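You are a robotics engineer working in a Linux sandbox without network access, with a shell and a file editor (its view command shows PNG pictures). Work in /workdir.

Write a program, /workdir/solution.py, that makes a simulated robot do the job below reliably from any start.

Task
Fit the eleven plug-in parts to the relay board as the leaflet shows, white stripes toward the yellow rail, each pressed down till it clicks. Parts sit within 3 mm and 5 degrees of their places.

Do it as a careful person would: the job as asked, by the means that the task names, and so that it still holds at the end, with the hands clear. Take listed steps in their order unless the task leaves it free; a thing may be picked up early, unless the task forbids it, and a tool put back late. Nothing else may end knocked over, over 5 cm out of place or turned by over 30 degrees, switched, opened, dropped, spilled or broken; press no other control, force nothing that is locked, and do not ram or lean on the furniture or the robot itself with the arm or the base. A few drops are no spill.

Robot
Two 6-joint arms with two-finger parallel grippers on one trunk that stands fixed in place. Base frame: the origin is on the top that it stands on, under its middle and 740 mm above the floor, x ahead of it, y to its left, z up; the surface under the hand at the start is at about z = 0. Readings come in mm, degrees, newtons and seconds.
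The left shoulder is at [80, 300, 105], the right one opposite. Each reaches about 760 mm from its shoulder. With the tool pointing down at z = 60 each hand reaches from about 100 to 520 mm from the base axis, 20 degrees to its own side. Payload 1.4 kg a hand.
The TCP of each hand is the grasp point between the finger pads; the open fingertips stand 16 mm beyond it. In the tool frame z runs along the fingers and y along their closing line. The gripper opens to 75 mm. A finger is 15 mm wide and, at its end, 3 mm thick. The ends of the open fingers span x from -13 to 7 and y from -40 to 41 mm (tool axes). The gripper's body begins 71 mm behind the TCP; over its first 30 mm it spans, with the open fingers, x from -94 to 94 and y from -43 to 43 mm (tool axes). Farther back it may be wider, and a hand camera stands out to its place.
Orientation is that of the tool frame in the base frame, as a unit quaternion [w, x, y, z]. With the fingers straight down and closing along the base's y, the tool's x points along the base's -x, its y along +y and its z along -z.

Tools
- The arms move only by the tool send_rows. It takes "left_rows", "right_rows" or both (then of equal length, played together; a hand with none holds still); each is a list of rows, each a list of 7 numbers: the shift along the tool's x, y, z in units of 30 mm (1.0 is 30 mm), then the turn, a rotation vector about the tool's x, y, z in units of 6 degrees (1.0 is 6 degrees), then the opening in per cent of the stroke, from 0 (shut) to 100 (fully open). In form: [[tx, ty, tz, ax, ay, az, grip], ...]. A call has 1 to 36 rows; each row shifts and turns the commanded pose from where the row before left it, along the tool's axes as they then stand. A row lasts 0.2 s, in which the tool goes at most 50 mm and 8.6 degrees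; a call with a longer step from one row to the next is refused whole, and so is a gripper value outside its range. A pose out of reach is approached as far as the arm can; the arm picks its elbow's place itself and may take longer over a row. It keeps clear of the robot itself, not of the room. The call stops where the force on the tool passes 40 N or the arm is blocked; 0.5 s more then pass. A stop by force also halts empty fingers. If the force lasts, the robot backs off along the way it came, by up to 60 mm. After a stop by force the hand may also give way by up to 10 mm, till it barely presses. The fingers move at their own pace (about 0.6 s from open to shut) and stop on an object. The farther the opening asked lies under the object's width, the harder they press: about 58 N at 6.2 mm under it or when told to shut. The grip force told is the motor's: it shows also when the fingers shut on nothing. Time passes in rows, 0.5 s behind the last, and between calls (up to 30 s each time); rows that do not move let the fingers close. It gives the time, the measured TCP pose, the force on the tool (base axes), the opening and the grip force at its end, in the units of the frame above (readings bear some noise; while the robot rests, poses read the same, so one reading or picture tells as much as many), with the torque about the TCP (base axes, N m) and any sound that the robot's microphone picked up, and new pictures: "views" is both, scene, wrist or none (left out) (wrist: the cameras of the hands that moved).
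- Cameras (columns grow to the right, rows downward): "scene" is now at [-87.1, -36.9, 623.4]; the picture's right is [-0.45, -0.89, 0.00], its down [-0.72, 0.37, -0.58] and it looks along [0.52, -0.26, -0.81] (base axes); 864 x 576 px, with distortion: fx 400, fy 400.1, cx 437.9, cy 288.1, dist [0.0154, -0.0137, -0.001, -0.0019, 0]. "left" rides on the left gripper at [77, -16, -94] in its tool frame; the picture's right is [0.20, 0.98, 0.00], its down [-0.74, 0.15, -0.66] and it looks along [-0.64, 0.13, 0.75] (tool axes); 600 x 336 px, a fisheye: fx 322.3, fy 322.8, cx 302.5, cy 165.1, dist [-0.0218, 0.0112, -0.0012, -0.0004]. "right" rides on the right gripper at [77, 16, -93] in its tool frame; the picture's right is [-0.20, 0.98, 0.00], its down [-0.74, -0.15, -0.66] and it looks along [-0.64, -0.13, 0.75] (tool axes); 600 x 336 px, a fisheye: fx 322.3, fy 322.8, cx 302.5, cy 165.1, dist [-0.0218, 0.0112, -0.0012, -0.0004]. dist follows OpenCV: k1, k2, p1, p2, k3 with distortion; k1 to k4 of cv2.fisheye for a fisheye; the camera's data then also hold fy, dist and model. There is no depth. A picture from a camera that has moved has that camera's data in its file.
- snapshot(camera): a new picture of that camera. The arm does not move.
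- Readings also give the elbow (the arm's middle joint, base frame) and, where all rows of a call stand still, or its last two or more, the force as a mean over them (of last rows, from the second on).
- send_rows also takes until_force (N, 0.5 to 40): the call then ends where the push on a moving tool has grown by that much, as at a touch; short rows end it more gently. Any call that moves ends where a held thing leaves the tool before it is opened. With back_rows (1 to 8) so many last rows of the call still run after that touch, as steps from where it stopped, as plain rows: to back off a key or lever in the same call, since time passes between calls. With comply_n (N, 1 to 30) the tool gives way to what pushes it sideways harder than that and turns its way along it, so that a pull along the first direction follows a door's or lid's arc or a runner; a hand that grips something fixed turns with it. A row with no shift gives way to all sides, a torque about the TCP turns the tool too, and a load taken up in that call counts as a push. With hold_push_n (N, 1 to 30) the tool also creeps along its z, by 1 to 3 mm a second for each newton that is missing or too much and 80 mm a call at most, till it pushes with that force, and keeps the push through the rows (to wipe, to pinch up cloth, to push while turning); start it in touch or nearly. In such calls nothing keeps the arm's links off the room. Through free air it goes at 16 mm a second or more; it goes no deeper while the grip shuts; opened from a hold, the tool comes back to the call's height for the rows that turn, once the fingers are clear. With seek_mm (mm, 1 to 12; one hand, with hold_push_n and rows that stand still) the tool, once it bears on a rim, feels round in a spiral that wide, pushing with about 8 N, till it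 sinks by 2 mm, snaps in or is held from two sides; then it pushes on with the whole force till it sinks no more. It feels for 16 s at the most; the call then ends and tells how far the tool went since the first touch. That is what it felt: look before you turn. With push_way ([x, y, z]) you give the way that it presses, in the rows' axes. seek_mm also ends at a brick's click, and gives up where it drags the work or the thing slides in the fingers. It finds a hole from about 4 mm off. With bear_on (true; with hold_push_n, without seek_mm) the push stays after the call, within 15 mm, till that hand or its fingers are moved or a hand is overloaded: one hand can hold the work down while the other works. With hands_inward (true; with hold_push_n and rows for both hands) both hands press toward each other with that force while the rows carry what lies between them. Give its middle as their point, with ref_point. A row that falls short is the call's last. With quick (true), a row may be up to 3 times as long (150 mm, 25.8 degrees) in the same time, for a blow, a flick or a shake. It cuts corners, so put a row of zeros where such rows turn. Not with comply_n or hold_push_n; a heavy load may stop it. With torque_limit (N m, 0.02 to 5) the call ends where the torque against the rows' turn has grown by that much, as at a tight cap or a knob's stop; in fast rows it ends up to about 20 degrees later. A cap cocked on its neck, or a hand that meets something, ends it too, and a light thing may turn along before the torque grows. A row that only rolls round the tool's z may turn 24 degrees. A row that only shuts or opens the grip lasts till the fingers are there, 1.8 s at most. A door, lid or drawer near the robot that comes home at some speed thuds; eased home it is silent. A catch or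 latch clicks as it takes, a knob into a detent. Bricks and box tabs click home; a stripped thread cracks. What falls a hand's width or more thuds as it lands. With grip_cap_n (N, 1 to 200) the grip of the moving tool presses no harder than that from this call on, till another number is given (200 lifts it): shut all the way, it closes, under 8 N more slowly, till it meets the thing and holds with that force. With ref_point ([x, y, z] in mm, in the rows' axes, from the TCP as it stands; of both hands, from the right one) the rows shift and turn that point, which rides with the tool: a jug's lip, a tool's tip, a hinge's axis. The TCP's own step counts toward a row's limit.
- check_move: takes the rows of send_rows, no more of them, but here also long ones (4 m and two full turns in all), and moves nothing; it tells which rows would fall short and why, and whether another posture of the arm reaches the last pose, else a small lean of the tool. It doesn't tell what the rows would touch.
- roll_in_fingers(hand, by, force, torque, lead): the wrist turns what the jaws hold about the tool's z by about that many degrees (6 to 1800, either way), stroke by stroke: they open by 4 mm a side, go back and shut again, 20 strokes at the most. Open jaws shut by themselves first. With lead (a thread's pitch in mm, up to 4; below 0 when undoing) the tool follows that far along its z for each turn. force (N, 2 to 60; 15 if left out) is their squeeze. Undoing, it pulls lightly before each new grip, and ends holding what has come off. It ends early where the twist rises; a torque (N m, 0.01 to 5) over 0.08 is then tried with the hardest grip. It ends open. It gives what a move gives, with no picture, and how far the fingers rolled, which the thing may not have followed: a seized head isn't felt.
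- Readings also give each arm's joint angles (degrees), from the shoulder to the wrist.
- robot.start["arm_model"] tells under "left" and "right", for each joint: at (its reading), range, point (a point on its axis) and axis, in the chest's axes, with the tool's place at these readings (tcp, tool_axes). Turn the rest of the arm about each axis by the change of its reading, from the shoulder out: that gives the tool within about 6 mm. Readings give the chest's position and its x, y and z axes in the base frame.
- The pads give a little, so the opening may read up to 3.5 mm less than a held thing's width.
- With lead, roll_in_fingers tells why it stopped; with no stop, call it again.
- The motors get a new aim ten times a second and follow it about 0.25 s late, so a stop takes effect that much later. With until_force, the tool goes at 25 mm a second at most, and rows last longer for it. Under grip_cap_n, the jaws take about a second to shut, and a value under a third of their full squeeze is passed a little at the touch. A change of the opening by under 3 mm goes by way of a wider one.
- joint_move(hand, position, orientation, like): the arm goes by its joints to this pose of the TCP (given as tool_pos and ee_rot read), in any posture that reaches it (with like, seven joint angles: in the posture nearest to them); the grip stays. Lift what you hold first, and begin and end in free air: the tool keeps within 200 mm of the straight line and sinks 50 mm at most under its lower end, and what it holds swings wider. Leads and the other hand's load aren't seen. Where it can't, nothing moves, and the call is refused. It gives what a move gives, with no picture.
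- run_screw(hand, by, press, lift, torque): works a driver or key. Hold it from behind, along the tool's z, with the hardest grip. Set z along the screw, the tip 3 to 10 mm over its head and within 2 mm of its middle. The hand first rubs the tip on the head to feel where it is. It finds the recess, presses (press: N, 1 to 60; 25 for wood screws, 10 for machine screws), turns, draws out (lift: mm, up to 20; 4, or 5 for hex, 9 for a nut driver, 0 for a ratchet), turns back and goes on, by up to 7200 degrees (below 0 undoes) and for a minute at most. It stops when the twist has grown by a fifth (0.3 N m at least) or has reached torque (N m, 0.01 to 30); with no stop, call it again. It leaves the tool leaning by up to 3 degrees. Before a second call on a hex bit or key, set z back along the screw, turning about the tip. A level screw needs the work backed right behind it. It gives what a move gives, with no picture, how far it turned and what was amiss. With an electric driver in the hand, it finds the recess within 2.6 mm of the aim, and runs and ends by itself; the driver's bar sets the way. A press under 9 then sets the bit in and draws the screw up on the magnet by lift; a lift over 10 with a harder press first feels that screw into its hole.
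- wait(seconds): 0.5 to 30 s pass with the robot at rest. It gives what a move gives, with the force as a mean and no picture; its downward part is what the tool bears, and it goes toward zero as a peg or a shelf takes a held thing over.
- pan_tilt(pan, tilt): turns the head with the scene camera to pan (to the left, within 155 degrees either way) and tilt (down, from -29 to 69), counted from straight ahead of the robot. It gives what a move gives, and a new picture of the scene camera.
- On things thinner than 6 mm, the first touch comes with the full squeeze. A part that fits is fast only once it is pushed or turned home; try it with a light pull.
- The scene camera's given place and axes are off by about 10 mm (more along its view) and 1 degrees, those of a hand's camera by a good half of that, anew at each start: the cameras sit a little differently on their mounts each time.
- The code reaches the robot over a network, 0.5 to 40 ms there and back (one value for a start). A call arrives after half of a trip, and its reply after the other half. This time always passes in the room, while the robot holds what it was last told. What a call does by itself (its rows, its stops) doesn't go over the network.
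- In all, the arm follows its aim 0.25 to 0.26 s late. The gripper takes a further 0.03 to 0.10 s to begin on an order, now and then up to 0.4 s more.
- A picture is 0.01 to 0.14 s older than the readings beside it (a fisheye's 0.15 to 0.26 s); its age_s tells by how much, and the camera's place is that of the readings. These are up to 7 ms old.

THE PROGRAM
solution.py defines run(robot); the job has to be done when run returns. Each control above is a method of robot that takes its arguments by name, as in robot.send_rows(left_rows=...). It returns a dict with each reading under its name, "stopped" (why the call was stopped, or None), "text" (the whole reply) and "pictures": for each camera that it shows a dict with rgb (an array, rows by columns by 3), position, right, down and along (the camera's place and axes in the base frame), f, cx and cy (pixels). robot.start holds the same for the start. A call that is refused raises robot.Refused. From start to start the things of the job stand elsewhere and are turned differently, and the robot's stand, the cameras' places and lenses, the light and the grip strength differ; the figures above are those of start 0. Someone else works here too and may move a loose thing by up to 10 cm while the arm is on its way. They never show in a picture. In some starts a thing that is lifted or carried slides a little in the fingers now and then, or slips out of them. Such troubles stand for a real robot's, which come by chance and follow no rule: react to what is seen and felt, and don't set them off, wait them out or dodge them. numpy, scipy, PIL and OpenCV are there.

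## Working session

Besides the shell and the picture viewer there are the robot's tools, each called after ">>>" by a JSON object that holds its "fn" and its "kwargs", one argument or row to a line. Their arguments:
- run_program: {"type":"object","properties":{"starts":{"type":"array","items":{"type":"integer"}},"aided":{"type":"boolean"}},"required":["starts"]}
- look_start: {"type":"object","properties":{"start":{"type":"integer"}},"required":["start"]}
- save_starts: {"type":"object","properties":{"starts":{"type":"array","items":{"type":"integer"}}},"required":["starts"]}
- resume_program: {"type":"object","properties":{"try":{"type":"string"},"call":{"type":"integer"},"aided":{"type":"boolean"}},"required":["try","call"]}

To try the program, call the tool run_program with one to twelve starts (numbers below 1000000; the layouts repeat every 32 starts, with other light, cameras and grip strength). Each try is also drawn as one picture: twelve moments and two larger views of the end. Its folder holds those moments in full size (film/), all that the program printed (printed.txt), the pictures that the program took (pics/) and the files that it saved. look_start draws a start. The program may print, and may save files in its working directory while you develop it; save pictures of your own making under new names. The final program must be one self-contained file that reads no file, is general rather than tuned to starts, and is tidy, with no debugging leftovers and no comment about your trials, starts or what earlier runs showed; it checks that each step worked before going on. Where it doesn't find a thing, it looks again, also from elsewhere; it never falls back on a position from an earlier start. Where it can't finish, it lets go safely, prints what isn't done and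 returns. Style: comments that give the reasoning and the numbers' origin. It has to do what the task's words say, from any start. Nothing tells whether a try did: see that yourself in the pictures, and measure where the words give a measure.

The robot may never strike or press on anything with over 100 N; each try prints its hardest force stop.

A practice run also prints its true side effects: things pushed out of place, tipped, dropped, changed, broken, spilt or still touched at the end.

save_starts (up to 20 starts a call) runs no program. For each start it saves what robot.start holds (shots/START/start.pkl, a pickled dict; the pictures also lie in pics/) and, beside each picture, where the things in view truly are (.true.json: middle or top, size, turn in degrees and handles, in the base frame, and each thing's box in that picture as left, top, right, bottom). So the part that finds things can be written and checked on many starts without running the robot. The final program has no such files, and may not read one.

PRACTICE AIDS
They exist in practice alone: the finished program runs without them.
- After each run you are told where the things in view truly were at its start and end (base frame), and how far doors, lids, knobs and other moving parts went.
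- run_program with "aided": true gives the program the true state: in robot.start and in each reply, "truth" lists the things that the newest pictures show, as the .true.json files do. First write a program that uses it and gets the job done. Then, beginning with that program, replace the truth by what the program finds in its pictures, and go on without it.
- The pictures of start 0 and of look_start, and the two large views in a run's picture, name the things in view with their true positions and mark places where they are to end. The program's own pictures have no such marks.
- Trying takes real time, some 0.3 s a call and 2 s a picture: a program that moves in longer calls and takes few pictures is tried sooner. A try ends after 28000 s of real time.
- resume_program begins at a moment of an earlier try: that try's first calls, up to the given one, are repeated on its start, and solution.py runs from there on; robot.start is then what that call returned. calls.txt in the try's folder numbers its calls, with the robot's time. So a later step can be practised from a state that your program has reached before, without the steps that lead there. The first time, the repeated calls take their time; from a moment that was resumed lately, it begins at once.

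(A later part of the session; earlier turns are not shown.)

```bash
cd /workdir; sed -n 38,200p src/22_*; cat src/30_*
```

```text
                   cylinder("pins", x, 2.8, 1.9, (25, 26.1), 6)]
    return solids


def spread_directions(count):
    heights = 1 - (2 * np.arange(count) + 1) / count
    angles = np.arange(count) * np.pi * (3 - 5 ** 0.5)
    rings = np.sqrt(1 - heights ** 2)
    return np.c_[rings * np.cos(angles), rings * np.sin(angles), heights]


def axes_along(direction):
    """Some right-handed axes whose z is the given unit vector."""
    x = unit(np.cross([0.12, 0.99, 0.07], direction))
    return np.array([x, np.cross(direction, x), direction]).T


SIGHT_LINES = spread_directions(300)


# The ways in which a box can lie flat: on its foot, on its four sides, on its top.
LYING = np.array([np.eye(3), about_x(90), about_x(-90), about_y(90), about_y(-90), about_x(180)])
BOX_TURNS = Rotation.create_group("O").as_matrix()


def turn_between(start, end):
    return Rotation.align_vectors([end], [start])[0].as_matrix()


class Kind:
    """A kind of part. A fuse has no stripe and fits either way round."""

    def __init__(self, name, colour, solids):
        self.name, self.colour, self.shape = name, colour, Shape(solids, 1.5)
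        self.striped = any(material == "white" for material, _ in solids)

    def lying(self):
        """LYING for this part, each on the largest face of its hull that is nearly level then."""
        hull = ConvexHull(self.shape.hull)
        a, b, c = hull.points[hull.simplices.T]
        normals, areas = hull.equations[:, :3], np.linalg.norm(np.cross(b - a, c - a), axis=1)
        areas = (normals @ normals.T > 0.9999) @ areas
        return np.array([turn_between(way @ normals[np.argmax(areas * (normals @ way[2] < -0.99))], -UP) @ way
                         for way in LYING])

    def aspects(self):
        """Along each of SIGHT_LINES: 400 evenly spread points that show, taken from the part's
        middle, their materials, and the area that they cover together (mm2)."""
        shape, distance = self.shape, 170
        spread = (np.arange(1, 801)[:, None] * [0.7548777, 0.5698403]) % 1
        points, materials, areas = [], [], []
        for line in SIGHT_LINES:
            axes, eye = axes_along(line), shape.middle - distance * line
            local = (shape.corners - eye) @ axes
            flat = local[:, :2] / local[:, 2:]
            rays = unit(np.c_[flat.min(0) + spread * np.ptp(flat, axis=0), np.ones(800)]) @ axes.T
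            depth, face = shape.cast(eye, rays)
            hits = np.resize(np.flatnonzero(face >= 0), 400)
            points.append(eye + rays[hits] * depth[hits, None] - shape.middle)
            materials.append(shape.material[face[hits]])
            areas.append((face >= 0).mean() * np.ptp(flat, axis=0).prod() * distance ** 2)
        return np.array(points, np.float32), np.array(materials), np.array(areas)


KINDS = {kind.name: kind for kind in (
    Kind("buzzer", "black", buzzer_solids()), Kind("processor module", "purple", processor_solids()),
    *(Kind(f"{colour} fuse", colour, fuse_solids(colour)) for colour in ("red", "yellow")),
    *(Kind(f"{colour} relay", colour, relay_solids(colour)) for colour in ("blue", "orange")),
    *(Kind(f"{ways}-way terminal block", "green", terminal_solids(ways)) for ways in (3, 4, 6)))}
# The leaflet's steps 2 to 5, in its order (step 1 shows the bare board).
STEPS = [{"BZ1": "buzzer", "U1": "processor module"},
         {"F1": "red fuse", "F2": "yellow fuse"},
         {"K1": "blue relay", "K2": "orange relay", "K3": "orange relay", "K4": "blue relay"},
         {"X1": "3-way terminal block", "X2": "6-way terminal block", "X3": "4-way terminal block"}]
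PARTS = {name: kind for step in STEPS for name, kind in step.items()}


def seat_of(name, kind):
    """A part's pose on the board when it is home in the named socket, and the height of the
    socket's rim in the part's frame."""
    x, y, _, _, rim, _ = SOCKETS[name]
    underside = kind.shape.solids[0][1][:, 2].min()
    # A terminal block's plug, which is 0.8 mm off its middle, ends 2 mm over the PCB.
    place = (x, y - 0.8, PCB_TOP + 2) if name[0] == "X" else (x, y, SOCKET_FLOOR - underside)
    return pose(position=place), PCB_TOP + rim - place[2]

# --------------------------------------------------------------------------- pictures

# Brightness, red against green and yellow against blue, weighted to like noise.
OPPONENT = np.array([[1 / 3, 1 / 3, 1 / 3], [0.9, -0.9, 0], [0.375, 0.375, -0.75]], np.float32)


def log_chroma(rgb):
    logs = np.log(np.asarray(rgb, np.float32) + 4)
    return np.stack([logs[..., 0] - logs[..., 1], logs[..., 2] - logs[..., 1]], -1)


class Picture:
    """A picture with its lens and its camera's pose; `fingers` are the bodies that hide it."""

    def __init__(self, data, arm=None):
        self.raw = data["rgb"]
        self.size = np.array(self.raw.shape[1::-1])
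        self.fisheye = data["model"] == "fisheye"
        self.focal = np.array([data["f"], data["fy"]])
        self.centre = np.array([data["cx"], data["cy"]])
        self.distortion = np.array(data["dist"], float)
        axes = np.array([data["right"], data["down"], data["along"]]).T
        self.pose = self.told = pose(Rotation.from_matrix(axes).as_matrix(), data["position"])
        self.camera, self.fingers = "scene", []
        if arm:
            self.camera, self.read, self.causes = arm.hand, arm.read, arm.causes(arm.read)
            self.finger_shape = finger_shape(round(arm.width, 1))

    @property
    def eye(self):
        return self.pose[:3, 3]

    def project(self, points):
        local = (np.asarray(points, float) - self.eye) @ self.pose[:3, :3]
        k = self.distortion
        if self.fisheye:
            radius = np.hypot(local[..., 0], local[..., 1]) + 1e-9
            angle = np.arctan2(radius, local[..., 2])
            a2 = angle * angle
            bent = angle * (1 + a2 * (k[0] + a2 * (k[1] + a2 * (k[2] + a2 * k[3]))))
            return local[..., :2] * (bent / radius)[..., None] * self.focal + self.centre
        x, y = np.moveaxis(local[..., :2] / np.maximum(local[..., 2:], 1e-3), -1, 0)
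        r2 = np.minimum(x * x + y * y, 3)
        gain = 1 + r2 * (k[0] + r2 * (k[1] + r2 * k[4]))
        flat = np.stack([x * gain + 2 * k[2] * x * y + k[3] * (r2 + 2 * x * x),
                         y * gain + 2 * k[3] * x * y + k[2] * (r2 + 2 * y * y)], -1)
        return flat * self.focal + self.centre

    def rays(self, pixels):
        pixels = np.asarray(pixels, float)
        matrix = np.array([[self.focal[0], 0, self.centre[0]],
                           [0, self.focal[1], self.centre[1]], [0, 0, 1]])
        undistort = cv2.fisheye.undistortPoints if self.fisheye else cv2.undistortPoints
        flat = undistort(np.ascontiguousarray(pixels.reshape(-1, 1, 2)), matrix, self.distortion)
        local = unit(np.c_[flat[:, 0], np.ones(len(flat))])
        return (local @ self.pose[:3, :3].T).reshape(*pixels.shape[:-1], 3)

    def on_level(self, pixels, z):
        rays = self.rays(pixels)
        return self.eye + rays * ((z - self.eye[2]) / np.minimum(rays[..., 2:], -1e-3))

    def shows(self, pixels, margin=0):
        return ((pixels >= margin) & (pixels <= self.size - 1 - margin)).all(-1)

    @staticmethod
    def sample(image, pixels, method=cv2.INTER_LINEAR):
        """Values of an image at an (n, m, 2) array of pixels."""
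        return cv2.remap(image, pixels.astype(np.float32), None, method,
                         borderMode=cv2.BORDER_REPLICATE)

    def bench_tint(self, points):
        """The commonest chroma at these points, most of which are on bare bench."""
        pixels = self.project(points[:, None])
        colours = self.sample(self.raw, pixels)[self.shows(pixels)]
        chroma = log_chroma(colours[colours.mean(1) > 65])
        # Colour casts move the bench by up to 0.2; the pink blocks and the board lie farther.
        chroma = chroma[np.abs(chroma - log_chroma(BENCH_COLOUR)).max(1) < 0.25]
        if len(chroma) < 30:
            return None
        tint = np.median(chroma, 0)
        for radius in (0.1, 0.05, 0.03):
            distance = np.linalg.norm(chroma - tint, axis=1)
            tint = np.median(chroma[distance <= max(radius, distance.min())], 0)
        return tint

    def balance(self, tint):
        """Scale the colours so that the bench gets BENCH_COLOUR. A camera keeps its tint, but
        sets its exposure anew for each picture."""
        few = self.raw[::4, ::4].reshape(-1, 3)
        bench = few[(np.linalg.norm(log_chroma(few) - tint, axis=1) < 0.05) & (few[:, 1] > 50)]
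        level = np.percentile(bench[:, 1], 60) if len(bench) > 150 else 150.0
        seen = (level + 4) * np.exp([tint[0], 0, tint[1]]) - 4
        self.rgb = self.raw * (BENCH_COLOUR / seen).astype(np.float32)
        self.features = cv2.GaussianBlur(self.rgb @ OPPONENT.T, (0, 0), 0.6)


# ------------------------------------------------------------- fitting shapes to edges

class Edges:
    """The edges of a body that a picture should show, with the step in colour across each."""

    def __init__(self, picture, shape, frame, others=(), outline_only=False):
        self.picture = picture
        bodies = [(shape, frame), *others, *picture.fingers]
        eye, pixel = picture.eye, 1 / picture.focal[0]
        points, ways = apply(frame, shape.edge_points), shape.edge_ways @ frame[:3, :3].T
        depth, rays = np.linalg.norm(points - eye, axis=1), unit(points - eye)
        across = np.cross(rays, ways)
        keep = np.flatnonzero(picture.shows(picture.project(points), 4)
                              & (np.linalg.norm(across, axis=1) > 0.25)
                              & (rays @ picture.pose[:3, 2] > 0.3))
        keep = keep[cast(bodies, eye, rays[keep])[0] > depth[keep] - 0.5]
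        across = unit(across)

        def beside(offsets):
            fan = np.vstack([rays[keep] + across[keep] * (pixel * d) for d in offsets])
            return [a.reshape(len(offsets), len(keep), *a.shape[1:]) for a in cast(bodies, eye, fan)]

        # A true edge has different surfaces on its two sides, the nearer one being the body's.
        reach, body, material, normal = beside((-0.1, 0.1))
        own = np.where(reach[0] < reach[1], body[0], body[1]) == 0
        differs = material[0] != material[1]
        if not outline_only:
            differs |= ((normal[0] * normal[1]).sum(1) < 0.8) | (np.abs(reach[0] - reach[1]) > 3)
        keep = keep[own & differs & (np.abs(reach.min(0) - depth[keep]) < 0.5)]
        # It can be measured if both sides stay even for 2.5 pixels and no finger is near.
        _, body, material, normal = beside((-2.5, -1, 1, 2.5, -4, 4))
        colour = (shaded(material.ravel(), normal.reshape(-1, 3)) @ OPPONENT.T).reshape(6, -1, 3)
        step = (colour[2] + colour[3] - colour[1] - colour[0]) / 2
        size = np.linalg.norm(step, axis=1)
        uneven = (np.linalg.norm(colour[0] - colour[1], axis=1)
                  + np.linalg.norm(colour[2] - colour[3], axis=1))
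        good = (uneven < 0.5 * size + 1) & (size > 6) & ~(body > len(others)).any(0)
        self.index, self.step = keep[good], step[good]
        self.crease = (material[1] == material[2])[good]
        self.local = shape.edge_points[self.index]
        points = points[self.index]
        pixels = picture.project(points)
        along = unit(picture.project(points + 0.2 * ways[self.index]) - pixels)
        self.normals = np.c_[-along[:, 1], along[:, 0]]
        outward = picture.project(points + 0.2 * across[self.index]) - pixels
        self.normals *= np.sign((outward * self.normals).sum(1))[:, None]

    def match(self, frame, reach):
        """Find each edge within `reach` pixels of where the pose puts it, and weigh the find."""
        pixels = self.picture.project(apply(frame, self.local))
        self.found, self.weight = pixels, np.zeros(len(pixels))
        if not len(pixels):
            return
        offsets = np.arange(-reach - 1.5, reach + 1.51, 0.5)
        line = pixels[:, None] + offsets[:, None] * self.normals[:, None]
        along = (self.normals[:, ::-1] * [1, -1])[:, None]
        profile = sum(Picture.sample(self.picture.features, line + d * along, cv2.INTER_CUBIC)
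                      for d in (-1.2, 0, 1.2)) / 3
        slope, offsets = profile[:, 4:] - profile[:, :-4], offsets[2:-2]
        size = np.linalg.norm(self.step, axis=1)
        rise = np.einsum("ijk,ik->ij", slope, unit(self.step))
        # Which of two faces of one material is the brighter depends on the lamps.
        rise = np.where(self.crease[:, None], np.maximum(rise, -0.5 * rise), rise)
        score = rise * np.clip(rise / (np.linalg.norm(slope, axis=2) + 1e-6), 0, 1) ** 2
        inner = score[:, 1:-1]
        peaks = np.where((inner >= score[:, :-2]) & (inner > score[:, 2:]), inner, 0)
        merit = np.minimum(peaks / (0.45 * size[:, None]), 1) + 1e-4 * peaks
        best = (merit * np.exp(-0.7 * (offsets[1:-1] / reach) ** 2)).argmax(1)
        rows = np.arange(len(best))
        before, top, after = (rise[rows, best + k] for k in range(3))
        vertex = np.clip(0.5 * (before - after) / np.minimum(before - 2 * top + after, -1e-6), -1, 1)
        self.found = pixels + (offsets[best + 1] + 0.5 * vertex)[:, None] * self.normals
        strength = peaks[rows, best]
        self.weight = np.clip((strength - 2) / 14, 0, 1) * np.clip(strength / (0.25 * size), 0, 1)

    def misses(self, frame):
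        """How far the edges found lie from those of the pose, in pixels."""
        return ((self.found - self.picture.project(apply(frame, self.local))) * self.normals).sum(1)

    def slopes(self, frame, pivot):
        """Pixels that each edge moves for each part of a twist about the pivot."""
        points = apply(frame, self.local)
        moved = self.picture.project(points + 0.01 * np.eye(3)[:, None])
        gradient = ((moved - self.picture.project(points)) * self.normals).sum(2).T / 0.01
        return np.c_[gradient, np.cross(points - pivot, gradient)]


class Fit:
    """The pose of a shape that agrees best with the edges in the pictures and with a prior."""

    # Neighbouring edge points share their errors, so each counts as if good to one pixel only.
    PIXEL_ERROR = 1.0

    def __init__(self, pictures, shape, start, prior, reaches, others=(), pivot=None,
                 expected=None, outline_only=False):
        expected = start if expected is None else expected
        self.pivot = apply(expected, shape.middle) if pivot is None else pivot
        self.pose, made_at = start, None
        for reach in reaches:
            moved = np.inf if made_at is None else np.abs(
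                apply(self.pose, shape.corners) - apply(made_at, shape.corners)).max()
            if moved > 1.5:
                made_at = self.pose
                self.edges = [Edges(p, shape, self.pose, others, outline_only) for p in pictures]
            for edges in self.edges:
                edges.match(self.pose, reach)
            weight = np.concatenate([edges.weight for edges in self.edges])
            miss = np.concatenate([edges.misses(self.pose) for edges in self.edges])
            slopes = np.vstack([edges.slopes(self.pose, self.pivot) for edges in self.edges])
            pull = prior @ twist_between(self.pose, expected, self.pivot)
            twist = np.zeros(6)
            for scale in (0.6, 0.4, 0.25, 0.2, 0.2):
                trust = weight / (1 + ((miss - slopes @ twist) / (scale * reach + 0.5)) ** 2) ** 2
                weighted = slopes.T * (trust / self.PIXEL_ERROR ** 2)
                self.information = weighted @ slopes
                twist = np.linalg.solve(self.information + prior, weighted @ miss + pull)
            self.pose = twisted(self.pose, twist, self.pivot)
        self.pull = weighted @ (miss - slopes @ twist)
        close = weight * np.exp(-0.5 * ((miss - slopes @ twist) / 0.8) ** 2)
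        due = np.concatenate([np.where(edges.crease, 0.3, 1) for edges in self.edges])
        self.matched = (close * due).sum()
        self.share = self.matched / max(due.sum(), 1)
```

```bash
cd /workdir; cat src/44_* src/46_* src/50_*
```

```text
# ------------------------------------------------------------------------ calibration

class Thing:
    """Something whose pose is known to within `doubt` mm. `resting` things stand flat, at their
    present height."""

    def __init__(self, kind, shape, frame, resting=True, doubt=0.0):
        self.kind, self.shape, self.resting, self.doubt = kind, shape, resting, doubt
        self.pose = self.first_pose = frame

    @property
    def middle(self):
        return apply(self.pose, self.shape.middle)

    @property
    def body(self):
        return self.shape, self.pose

    def block(self):
        """Its place is in doubt, but not its height."""
        sideways = self.doubt * np.sqrt(1 - np.minimum(self.pose[2, :3] ** 2, 1))
        return Block(self.pose, self.shape.low - sideways, self.shape.high + sideways)

    def prior(self, shift, angle, height, tilt):
        """Stiffness of the pose; `height` and `tilt` count for a resting thing only."""
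        if self.resting:
            return stiffness([shift, shift, height], [tilt, tilt, angle])
        return stiffness(shift, angle)


def lever(arm_length):
    """Turns a twist about one point into the twist about a point this far from it."""
    matrix = np.eye(6)
    matrix[:3, 3:] = np.cross(np.eye(3), arm_length).T
    return matrix


class Survey:
    """Finds the joints' errors, the cameras' true mounts and the things' poses that together
    explain all pictures best (least squares). It gets better with every thing looked at."""

    # What is left unexplained in a camera's pose, in mm and degrees.
    UNEXPLAINED = np.linalg.inv(stiffness(0.4, 0.1))
    # All poses are reckoned from where the board was first seen, on a level bench. Against
    # that the whole robot may be off by centimetres and lean by a degree; its three columns
    # agree among themselves far better.
    STANDS = np.linalg.inv(np.kron(np.ones((3, 3)), np.linalg.inv(stiffness([25, 25, 5], [0.8, 1.2, 3])))
                           + np.kron(np.eye(3), np.linalg.inv(stiffness(1, [0.15, 0.15, 0.01]))))

    def __init__(self, arms):
        self.arms, self.sightings, self.weighed = arms, [], 0
        # For each camera: the twist of its mount, in its own axes.
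        self.mounts = {name: np.zeros(6) for name in ("left", "right", "scene")}
        # And the twist of what carries it (an arm or the neck) against the level bench.
        self.stands = {name: np.zeros(6) for name in self.mounts}

    def mount(self, camera):
        drawn = drawn_mount(camera) if camera in self.arms else np.eye(4)
        return drawn @ pose(turn(self.mounts[camera][3:]), self.mounts[camera][:3])

    def place(self, picture):
        """Give a picture the pose that the calibration now tells for it."""
        if picture.camera not in self.arms:
            picture.pose = twisted(picture.told, self.stands["scene"], np.zeros(3)) @ self.mount("scene")
            return
        arm = self.arms[picture.camera]
        picture.tool, picture.joints, picture.axes = arm.chain(picture.read + (arm.errors * picture.causes).sum(0))
        picture.pose = picture.tool @ self.mount(picture.camera)
        picture.fingers = [(picture.finger_shape, picture.tool)]

    def add(self, picture, fit, thing=None):
        """Note a fit in one picture, in the camera's axes. Without a thing it is of the fingers."""
        axes = np.kron(np.eye(2), picture.pose[:3, :3])
        information, pull = axes.T @ fit.information @ axes, axes.T @ fit.pull
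        pivot = apply(inverse(picture.pose), fit.pivot)
        spread = lever(pivot) @ self.UNEXPLAINED @ lever(pivot).T
        softening = np.linalg.inv(np.eye(6) + information @ spread)
        view = copy.copy(picture)
        view.raw = view.rgb = view.features = None
        self.sightings.append((view, thing, inverse(picture.pose) @ fit.pose, pivot,
                               softening @ information, softening @ pull))

    def solve(self, pictures, wary=False):
        """Improve all unknowns, and place these pictures anew. Unless `wary`, the newest
        sightings are believed however far they are from what was thought."""
        self.weighed = len(self.sightings) if wary else self.weighed
        things = list(dict.fromkeys(thing for _, thing, *_ in self.sightings if thing))
        mount_at = {name: 6 * i for i, name in enumerate(self.mounts)}
        stand_at = {name: 18 + 6 * i for i, name in enumerate(self.stands)}
        arm_at = {name: 36 + 18 * i for i, name in enumerate(self.arms)}
        thing_at = {thing: 72 + 6 * i for i, thing in enumerate(things)}
        # The task gives the cameras' errors: 10 mm and 1 degree, about half that on a hand.
        priors = block_diag(
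            *[stiffness([4, 4, 7], 0.5)] * 2, stiffness([10, 10, 20], 1), self.STANDS,
            *[np.diag(ERROR_SPREADS.ravel() ** -2)] * 2,
            *[stiffness(0.1, 0.05) if thing.shape is BOARD else thing.prior(100, 30, 0.25, 0.6) for thing in things])
        for _ in range(2 if wary else 3):
            now = np.concatenate(
                [*self.mounts.values(), *self.stands.values()]
                + [(arm.errors - USUAL_ERRORS).ravel() for arm in self.arms.values()]
                + [twist_between(t.first_pose, t.pose, t.middle) for t in things])
            matrix, vector = priors.copy(), -priors @ now
            self.strains = []
            for picture, thing, relative, pivot, information, pull in self.sightings:
                self.place(picture)
                columns = [mount_at[picture.camera] + np.arange(6)]
                slopes = [-lever(pivot)]
                if thing:
                    to_camera = np.kron(np.eye(2), picture.pose[:3, :3].T)
                    point = apply(picture.pose, pivot)
                    columns += [thing_at[thing] + np.arange(6), stand_at[picture.camera] + np.arange(6)]
                    slopes += [to_camera @ lever(point - thing.middle), -to_camera @ lever(point)]
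                    if picture.camera in self.arms:
                        swings = np.c_[np.cross(picture.axes, point - picture.joints), picture.axes]
                        columns.append(arm_at[picture.camera] + np.arange(18))
                        slopes += [-to_camera @ np.radians(swings.T) * cause for cause in picture.causes]
                predicted = inverse(picture.pose) @ (thing.pose if thing else picture.tool)
                miss = twist_between(predicted, relative, pivot)
                columns, slopes = np.concatenate(columns), np.hstack(slopes)
                # A fit that has gone wrong disagrees with all the others, and is weighed down.
                self.strains.append(miss @ information @ miss)
                trust = 1 / (1 + self.strains[-1] / 40) if len(self.strains) <= self.weighed else 1
                matrix[np.ix_(columns, columns)] += trust * slopes.T @ information @ slopes
                vector[columns] += trust * slopes.T @ (information @ miss + pull)
            step = np.linalg.solve(matrix, vector)
            for name, at in mount_at.items():
                self.mounts[name] = self.mounts[name] + step[at:at + 6]
            for name, at in stand_at.items():
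                self.stands[name] = self.stands[name] + step[at:at + 6]
            for name, at in arm_at.items():
                self.arms[name].stand = twisted(np.eye(4), self.stands[name], np.zeros(3))
                self.arms[name].errors = self.arms[name].errors + step[at:at + 18].reshape(3, 6)
            for thing, at in thing_at.items():
                thing.pose = twisted(thing.pose, step[at:at + 6], thing.middle)
        self.weighed = len(self.sightings)
        for picture in pictures:
            self.place(picture)

# ------------------------------------------------------------------- keeping clear

def finger_spheres(opening):
    """Rows of x, y, z, radius in the tool frame that fill both fingers."""
    sections = np.array(FINGER_SECTIONS[::-1])
    spheres = []
    for z in (FINGERTIP - 1.5, 10, 5, -1, -8, -16, -26, -37, -50, -62):
        back, front, inner, outer = (np.interp(z, sections[:, 0], c) for c in sections.T[1:])
        radius = (outer - inner) / 2
        count = max(3, int((front - back) / (2 * radius + 1)) + 1)
        spheres += [(x, side * (opening + inner + outer) / 2, z, radius) for side in (-1, 1)
                    for x in np.linspace(back + radius, front - radius, count)]
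    return np.array(spheres)


def palm_spheres(hand):
    """The gripper's rail plate and motor, and the camera on its rod."""
    side = -1 if hand == "left" else 1
    plate = [(x, y, -79, 10) for x in np.linspace(-84, -4, 5) for y in np.linspace(-35, 35, 5)]
    motor = [(-44, 0, z, 36) for z in (-112, -140, -168)] + [(-84, 0, -100, 18)]
    rod = [(-20 + 100 * s, side * 18 * s, -125 + 12 * s, 8) for s in np.linspace(0.2, 0.9, 5)]
    return np.array(plate + motor + rod + [(88, side * 18, -107, 19)], float)


# The rail plate's far edge, where it is felt to touch a surface when the hand leans that way.
HEEL = np.array([(-92, y, -69, 10) for y in np.linspace(-38, 38, 5)])


def shape_spheres(shape, frame):
    """Points on a part's edges, to stand for it while it is carried."""
    ticks = [np.linspace(a, b, 5) for a, b in zip(shape.low, shape.high)]
    grid = np.array(list(itertools.product(*ticks)))
    rim = grid[((grid == shape.low) | (grid == shape.high)).sum(1) >= 2]
    nearest = np.linalg.norm(rim[:, None] - shape.corners, axis=2).argmin(1)
    points = np.where(shape.distance(rim)[:, None] < 0.5, rim, shape.corners[nearest])
    points = np.unique(apply(frame, points).round(2), axis=0)
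    return np.c_[points, np.zeros(len(points))]


def link_spheres(joints):
    """Centres and radii of spheres along the upper arm, the forearm and the wrist."""
    shares = np.array([0.3, 0.5, 0.7, 0.85, 1])[:, None]
    centres = [joints[..., i:i + 1, :] * (1 - shares) + joints[..., i + 1:i + 2, :] * shares
               for i in (1, 2)] + [joints[..., 4:5, :]]
    return np.concatenate(centres, -2), np.array([38] * 4 + [50] + [42] * 5 + [45.0])


class Block:
    """An obstacle: a box, swollen by a radius and by the doubt about its place."""

    def __init__(self, frame, low, high, swell=0.0):
        self.axes, self.swell = frame[:3, :3], swell
        self.middle = apply(frame, (np.array(low) + high) / 2)
        self.half = (np.array(high) - low) / 2

    def distance(self, points):
        beyond = np.abs((points - self.middle) @ self.axes) - self.half
        outside = np.sqrt((np.maximum(beyond, 0) ** 2).sum(-1))
        return outside + np.minimum(beyond.max(-1), 0) - self.swell


def post(x, y, radius, top):
    return Block(pose(position=(x, y, 0)), (0, 0, -100), (0, 0, top - radius), radius)


def rod(start, end, radius):
    line = np.subtract(end, start)
    return Block(pose(axes_along(unit(line)), start), (0, 0, 0), (0, 0, np.linalg.norm(line)), radius)


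def gaps(blocks, centres, radii, most):
    """The gap between each row of spheres and each block; gaps over `most` read as `most`."""
    result = np.full((len(centres), len(blocks)), float(most))
    if len(centres):
        middles = centres.mean(1)
        reach = (np.linalg.norm(centres - middles[:, None], axis=2) + radii).max() + most
        for column, block in enumerate(blocks):
            near = np.flatnonzero(block.distance(middles) < reach)
            if len(near):
                result[near, column] = np.minimum((block.distance(centres[near]) - radii).min(1), most)
    return result


def carried(tools, spheres):
    return spheres[:, :3] @ np.swapaxes(tools[..., :3, :3], -1, -2) + tools[..., None, :3, 3]


def base_blocks(hand):
    """An arm's base plate and column, as thick as the robot takes them to be."""
    return [Block(pose(position=BASES[hand]), (-17, -92, 0), (17, 92, 51), 17), post(*BASES[hand][:2], 55, 158)]


@functools.cache
def rest_of_robot(hand):
    """The neck, which slants back to the head, and the other arm as it is parked."""
    other = next(name for name in BASES if name != hand)
    joints = chain(other, PARKED[other])[1]
    return [post(-5, 0, 57, 112), rod((0, 0, 96), (-178, 0, 600), 26), *base_blocks(other),
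            rod(joints[1], joints[2], 62), rod(joints[2], joints[3], 62)]


def own_gaps(arm, postures, opening):
    """How far the arm is from where the robot stops it short of itself. The robot reckons by its
    readings, and with thick sizes; these are from check_move, and good to about 10 mm."""
    tools, joints, _ = chain(arm.hand, arm.readings_for(postures))
    fingers, palm = finger_spheres(opening)[::3], palm_spheres(arm.hand)
    spheres = np.vstack([fingers, palm])
    thickness = np.r_[np.full(len(fingers), 47), np.where(palm[:, 2] > -80, 56, 34)]
    centres, upper = carried(tools, spheres), (joints[:, 2] - joints[:, 1])[:, None]
    offsets = centres - joints[:, None, 1]
    share = np.clip((offsets * upper).sum(-1, keepdims=True) / UPPER_ARM ** 2, 0, 1)
    plate, column = (block.distance(centres) for block in base_blocks(arm.hand))
    folded = np.min([np.linalg.norm(offsets - share * upper, axis=-1) - thickness, plate,
                     column + 12 * (thickness == 47)], 0) - spheres[:, 3]
    links, radii = link_spheres(joints)
    result = np.min([folded.min(1), gaps(rest_of_robot(arm.hand), links, radii, 40).min(1),
                     gaps(rest_of_robot(arm.hand), centres, spheres[:, 3] + 6 * (thickness == 56), 40).min(1)], 0)
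    # Where the robot has refused a posture, the sizes were off by that much round about it.
    for refused, error in arm.refusals:
        result -= error * np.exp(-(((postures - refused) / 25) ** 2).sum(1))
    return result


def flat_top(height):
    return Block(np.eye(4), (-3000, -3000, -500), (3000, 3000, height))


class Room:
    """What one arm has to keep clear of."""

    # The fingertips may come close to things, as they are where the camera is most exact; the
    # rest of the hand and the arm keep this much more distance. Gaps over FAR do not matter.
    PALM_MARGIN, ARM_MARGIN, FAR = 3.0, 10.0, 40.0

    def __init__(self, arm, blocks):
        self.arm, self.blocks = arm, blocks
        self.palm = np.vstack([HEEL, palm_spheres(arm.hand)])

    def gaps(self, postures, opening, load=None, most=FAR):
        """For each posture, the gap to each block; `load` are the spheres of a carried part."""
        tools, joints, _ = self.arm.chain(postures)
        fingers = finger_spheres(opening) if load is None else np.vstack([finger_spheres(opening), load])
        groups = [(carried(tools, fingers), fingers[:, 3]),
                  (carried(tools, self.palm), self.palm[:, 3] + self.PALM_MARGIN)]
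        links, radii = link_spheres(joints)
        groups += [(links[:, part], radii[part] + self.ARM_MARGIN) for part in (slice(5), slice(5, None))]
        return np.min([gaps(self.blocks, *group, most) for group in groups], 0)

    def clearance(self, postures, opening, load=None, most=FAR):
        """The smallest gap in each posture; negative also where the robot would refuse it."""
        result = self.gaps(postures, opening, load, most).min(1, initial=most)
        return np.where(own_gaps(self.arm, postures, opening) > 2, result, -1) if len(postures) else result

    def route(self, start, goal, opening, load=None, margin=10.0):
        """Postures to swing through from start to goal, or None. A way costs its length, and
        more where it is close to things. Near its ends it may be as tight as the ends are."""
        stations = [start, goal]
        for end in (start, goal):
            drawn_back = np.r_[end[0], -15, 100, 55, 0, end[5]]
            stations += [end + [swing, -lift, 0, 0, 0, 0] for swing, lift in ((0, 5), (0, 12), (0, 25), (-9, 6), (9, 6))]
            stations += [end + [0, -12, 14, 0, 0, 0], end + [0, 0, -15, -10, 0, 0],
                         (end + drawn_back) / 2 - [0, 8, 0, 0, 0, 0], drawn_back, drawn_back * [1, 1, 1, 1, 1, 0]]
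        stations = np.array(stations)
        lengths = np.linalg.norm((stations[:, None] - stations) * [1, 1, 1, 0.5, 0.5, 0.3], axis=2) + 4

        def all_gaps(postures):
            return np.c_[self.gaps(postures, opening, load), own_gaps(self.arm, postures, opening) - 5]

        at_ends, tcps = all_gaps(stations[:2]), self.arm.chain(stations[:2])[0][:, :3, 3]

        @functools.cache
        def cost(i, j):
            postures = np.linspace(stations[i], stations[j], int(lengths[i, j] / 2) + 2)
            found = all_gaps(postures)
            gone = np.linalg.norm(self.arm.chain(postures)[0][:, None, :3, 3] - tcps, axis=2)
            if (found < np.minimum((at_ends - 2.5 + 0.1 * gone[..., None]).min(1), margin)).any():
                return np.inf
            return lengths[i, j] * (1 + 4 * (((1 - found / self.FAR) ** 2).max(1)).mean())

        # A leg is first queued at its length alone, and looked at only when its turn comes.
        queue, done = [(0.0, 0.0, True, [0])], set()
        while queue:
            _, spent, priced, way = heapq.heappop(queue)
            here = way[-1]
            if here in done:
                continue
            if not priced:
                spent += cost(*way[-2:])
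                if spent < np.inf:
                    heapq.heappush(queue, (spent + lengths[here, 1] - 4, spent, True, way))
            elif here == 1:
                return list(stations[way[1:]])
            else:
                done.add(here)
                for station in set(range(len(stations))) - done:
                    if station == 1 or self.arm.spare(stations[station]) > 2:
                        hope = spent + lengths[here, station] + lengths[station, 1] - 4
                        heapq.heappush(queue, (hope, spent, False, way + [station]))
        return None

# ------------------------------------------------------------------ finding the fixtures

def ramp(value, low, high):
    return np.clip((value - low) / (high - low), 0, 1)


def band(value, low, high, soft):
    return ramp(np.minimum(value - low, high - value), -soft, soft)


# Ranges of log(red / green) and of log(blue / green), and the least green value.
TINTS = {"pcb": ((-3, -0.42), (-3, -0.2), 0), "rail": ((-0.03, 0.38), (-3, -0.55), 0),
         "pink": ((0.17, 0.5), (-0.08, 0.12), 35), "beige": ((0.02, 0.35), (-0.4, -0.09), 40),
         "bench": ((-0.22, -0.07), (-0.02, 0.14), 42), "paper": ((-0.04, 0.12), (-0.2, 0.0), 100),
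         "sign": ((-3, -0.6), (0.25, 3), 0), "white": ((-0.12, 0.16), (-0.25, 0.03), 120),
         "orange": ((0.3, 0.65), (-3, -0.35), 0), "yellow": ((0.0, 0.3), (-3, -0.55), 30),
         "red": ((0.6, 3), (-0.35, 0.1), 0), "purple": ((0.08, 0.7), (0.26, 3), 0),
         "blue": ((-0.7, -0.28), (0.16, 0.5), 25), "green": ((-3, -0.36), (-0.65, -0.19), 0),
         "black": ((-0.1, 0.16), (-0.16, 0.1), -20)}


def likeness(rgb, material):
    """From 0 to 1: how much each pixel looks like the material, in light or shade."""
    red, green, blue = np.moveaxis(np.log(np.maximum(rgb, 0) + 12), -1, 0)
    reds, blues, darkest = TINTS[material]
    bright = ramp(-rgb[..., 1], -85, -62) if material == "black" else ramp(rgb[..., 1] - darkest, -15, 15)
    return band(red - green, *reds, 0.03) * band(blue - green, *blues, 0.03) * bright


def loose_likeness(rgb, colour, on_block=0.0):
    """Where a lamp is mirrored in a part, its colour is washed out to half or less. Red then
    looks like the kitting blocks' pink, which tells nothing where a block is behind it."""
    lifted = np.maximum(rgb, 0) + 12
    grey, pink = lifted.mean(-1, keepdims=True), likeness(rgb, "pink")
    pale = np.maximum(likeness(grey * (lifted / grey) ** 2.2 - 12, colour) * (colour != "black"), pink * (colour == "red"))
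    return np.maximum(likeness(rgb, colour), 0.6 * pale * (1 - likeness(rgb, "bench")) * (1 - on_block * pink))


def lay_template(picture, patches, low, high, yaws, cell):
    """Score a flat pattern at every place between the corners `low` and `high` and at every
    yaw. A patch is (material, z, weight, rectangles). Gives the scores, xs and ys."""
    half = int(max(np.hypot(max(map(abs, xs)), max(map(abs, ys)))
                   for *_, rectangles in patches for xs, ys in rectangles) / cell) + 1
    xs, ys = (np.arange(a - half * cell, b + half * cell + 1e-6, cell) for a, b in zip(low, high))
    grid = np.stack(np.meshgrid(xs, ys, indexing="ij"), -1)
    maps = []
    for material, z, _, _ in patches:
        points = np.dstack([grid, np.full(grid.shape[:2], z)])
        pixels = picture.project(points)
        seen = picture.shows(pixels)
        if picture.fingers:
            rays = unit(points - picture.eye).reshape(-1, 3)
            seen &= cast(picture.fingers, picture.eye, rays)[1].reshape(seen.shape) < 0
        likely = likeness(Picture.sample(picture.rgb, pixels), material)
        maps.append(np.where(seen, likely - 0.3, 0).astype(np.float32))
    local = np.stack(np.meshgrid(*[np.arange(-half, half + 1) * cell] * 2, indexing="ij"), -1)
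    scores = []
    for yaw in yaws:
        x, y = np.moveaxis(local @ about_z(yaw)[:2, :2], -1, 0)
        score = 0
        for (_, _, weight, rectangles), seen in zip(patches, maps):
            mask = sum(ramp(np.minimum(x - xa, xb - x), -cell / 2, cell / 2)
                       * ramp(np.minimum(y - ya, yb - y), -cell / 2, cell / 2)
                       for (xa, xb), (ya, yb) in rectangles).astype(np.float32)
            score = score + weight * cv2.matchTemplate(seen, mask / mask.sum(), cv2.TM_CCORR)
        scores.append(score)
    return np.array(scores), xs[half:-half], ys[half:-half]


def best_laid(scores, xs, ys, yaws):
    turned, i, j = np.unravel_index(scores.argmax(), scores.shape)
    return pose(about_z(yaws[turned]), (xs[i], ys[j], 0)), scores.max()


def border(wide, deep, width):
    """Four rectangles that frame one of the given half sizes."""
    return [((-wide, wide), (deep, deep + width)), ((-wide, wide), (-deep - width, -deep)),
            ((wide, wide + width), (-deep, deep)), ((-wide - width, -wide), (-deep, deep))]


def socket_patches(material):
    return [(span(x, wide), span(y, deep))
            for x, y, wide, deep, _, made_of in SOCKETS.values() if made_of == material]


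BOARD_PATTERN = [("pcb", PCB_TOP, 1.5, [((-125, 125), (-78, 78))]),
                 ("pcb", PCB_TOP, -1.0, border(128, 82, 14)),
                 ("rail", PCB_TOP, 0.6, [((-125, 125), (-88, -78))]),
                 ("black", PCB_TOP + 8, 0.5, socket_patches("black")),
                 ("beige", PCB_TOP + 8, 0.4, socket_patches("beige"))]
# The leaflet's card leans back by 0.47 mm for each mm of height.
LEAFLET_PATTERN = [("paper", 8, 1.0, [((-210, 210), (-98, -88))]),
                   ("bench", 0, 0.6, [((-210, 210), (-122, -102))]),
                   ("paper", 0, -1.0, [((-210, 210), (-122, -102))]),
                   ("paper", 30, 0.4, [((-210, -190), (-95, -70)), ((190, 210), (-95, -70))]),
                   ("paper", 30, -0.4, [((-235, -215), (-100, -80)), ((215, 235), (-100, -80))])]
# What is neither pink nor bench, such as an arm in front of the block, counts for nothing.
BLOCK_PATTERN = [("pink", 12, 1.0, [((-85, 85), (-70, 70))]), ("bench", 12, -1.0, [((-85, 85), (-70, 70))]),
                 ("pink", 12, -0.6, border(88, 73, 10)), ("bench", 12, 0.6, border(88, 73, 10))]


def find_pattern(picture, pattern, middle, reach, yaws):
    """Where the pattern fits best within `reach` of a point: coarsely first, then finely."""
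    frame, _ = best_laid(*lay_template(picture, pattern, middle[:2] - reach, middle[:2] + reach, yaws, 8), yaws)
    near, yaws = frame[:2, 3], heading_of(frame[:, 0]) + np.arange(-4, 4.1, 1)
    return best_laid(*lay_template(picture, pattern, near - 12, near + 12, yaws, 3), yaws)


def wall_distance(picture, board):
    """How far behind the board's middle the blue strip at the foot of the wall stands, or None."""
    rows, columns = np.nonzero(likeness(picture.rgb[::2, ::2], "sign") > 0.9)
    depths = apply(inverse(board), picture.on_level(2.0 * np.c_[columns, rows], 0))[:, 1] if len(rows) else rows
    counts, limits = np.histogram(depths, np.arange(150, 800, 5))
    # A blue relay gives a few dozen such pixels, the strip hundreds, over 100 mm of depth.
    strip = np.flatnonzero((np.convolve(counts > 3, np.ones(12), "valid") == 12))
    return limits[strip[0]] if len(strip) else None


def fit_fingers(picture):
    """Shift the fingers' outline till it is dark inside and bright outside, then fit its edges."""
    shape, frame = picture.fingers.pop()
    edges = Edges(picture, shape, frame, outline_only=True)
    dark = cv2.GaussianBlur(ramp(-picture.rgb.max(2), -105, -80), (0, 0), 3)
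    inward = 5 * edges.normals[::2] * -np.sign(edges.step[::2, :1])
    steps = np.arange(-15, 15.1, 2.5)
    shifts = np.array(list(itertools.product(steps, steps, 2 * steps))) @ picture.pose[:3, :3].T
    pixels = picture.project(apply(frame, edges.local[::2]) + shifts[:, None])
    contrast = picture.sample(dark, pixels + inward) - picture.sample(dark, pixels - inward)
    start = shifted(frame, shifts[(contrast * picture.shows(pixels)).sum(1).argmax()])
    fit = Fit([picture], shape, start, stiffness(8, 0.7), (10, 7, 5, 3, 2, 2), pivot=picture.eye,
              outline_only=True)
    picture.fingers.append((shape, frame))
    return fit
```

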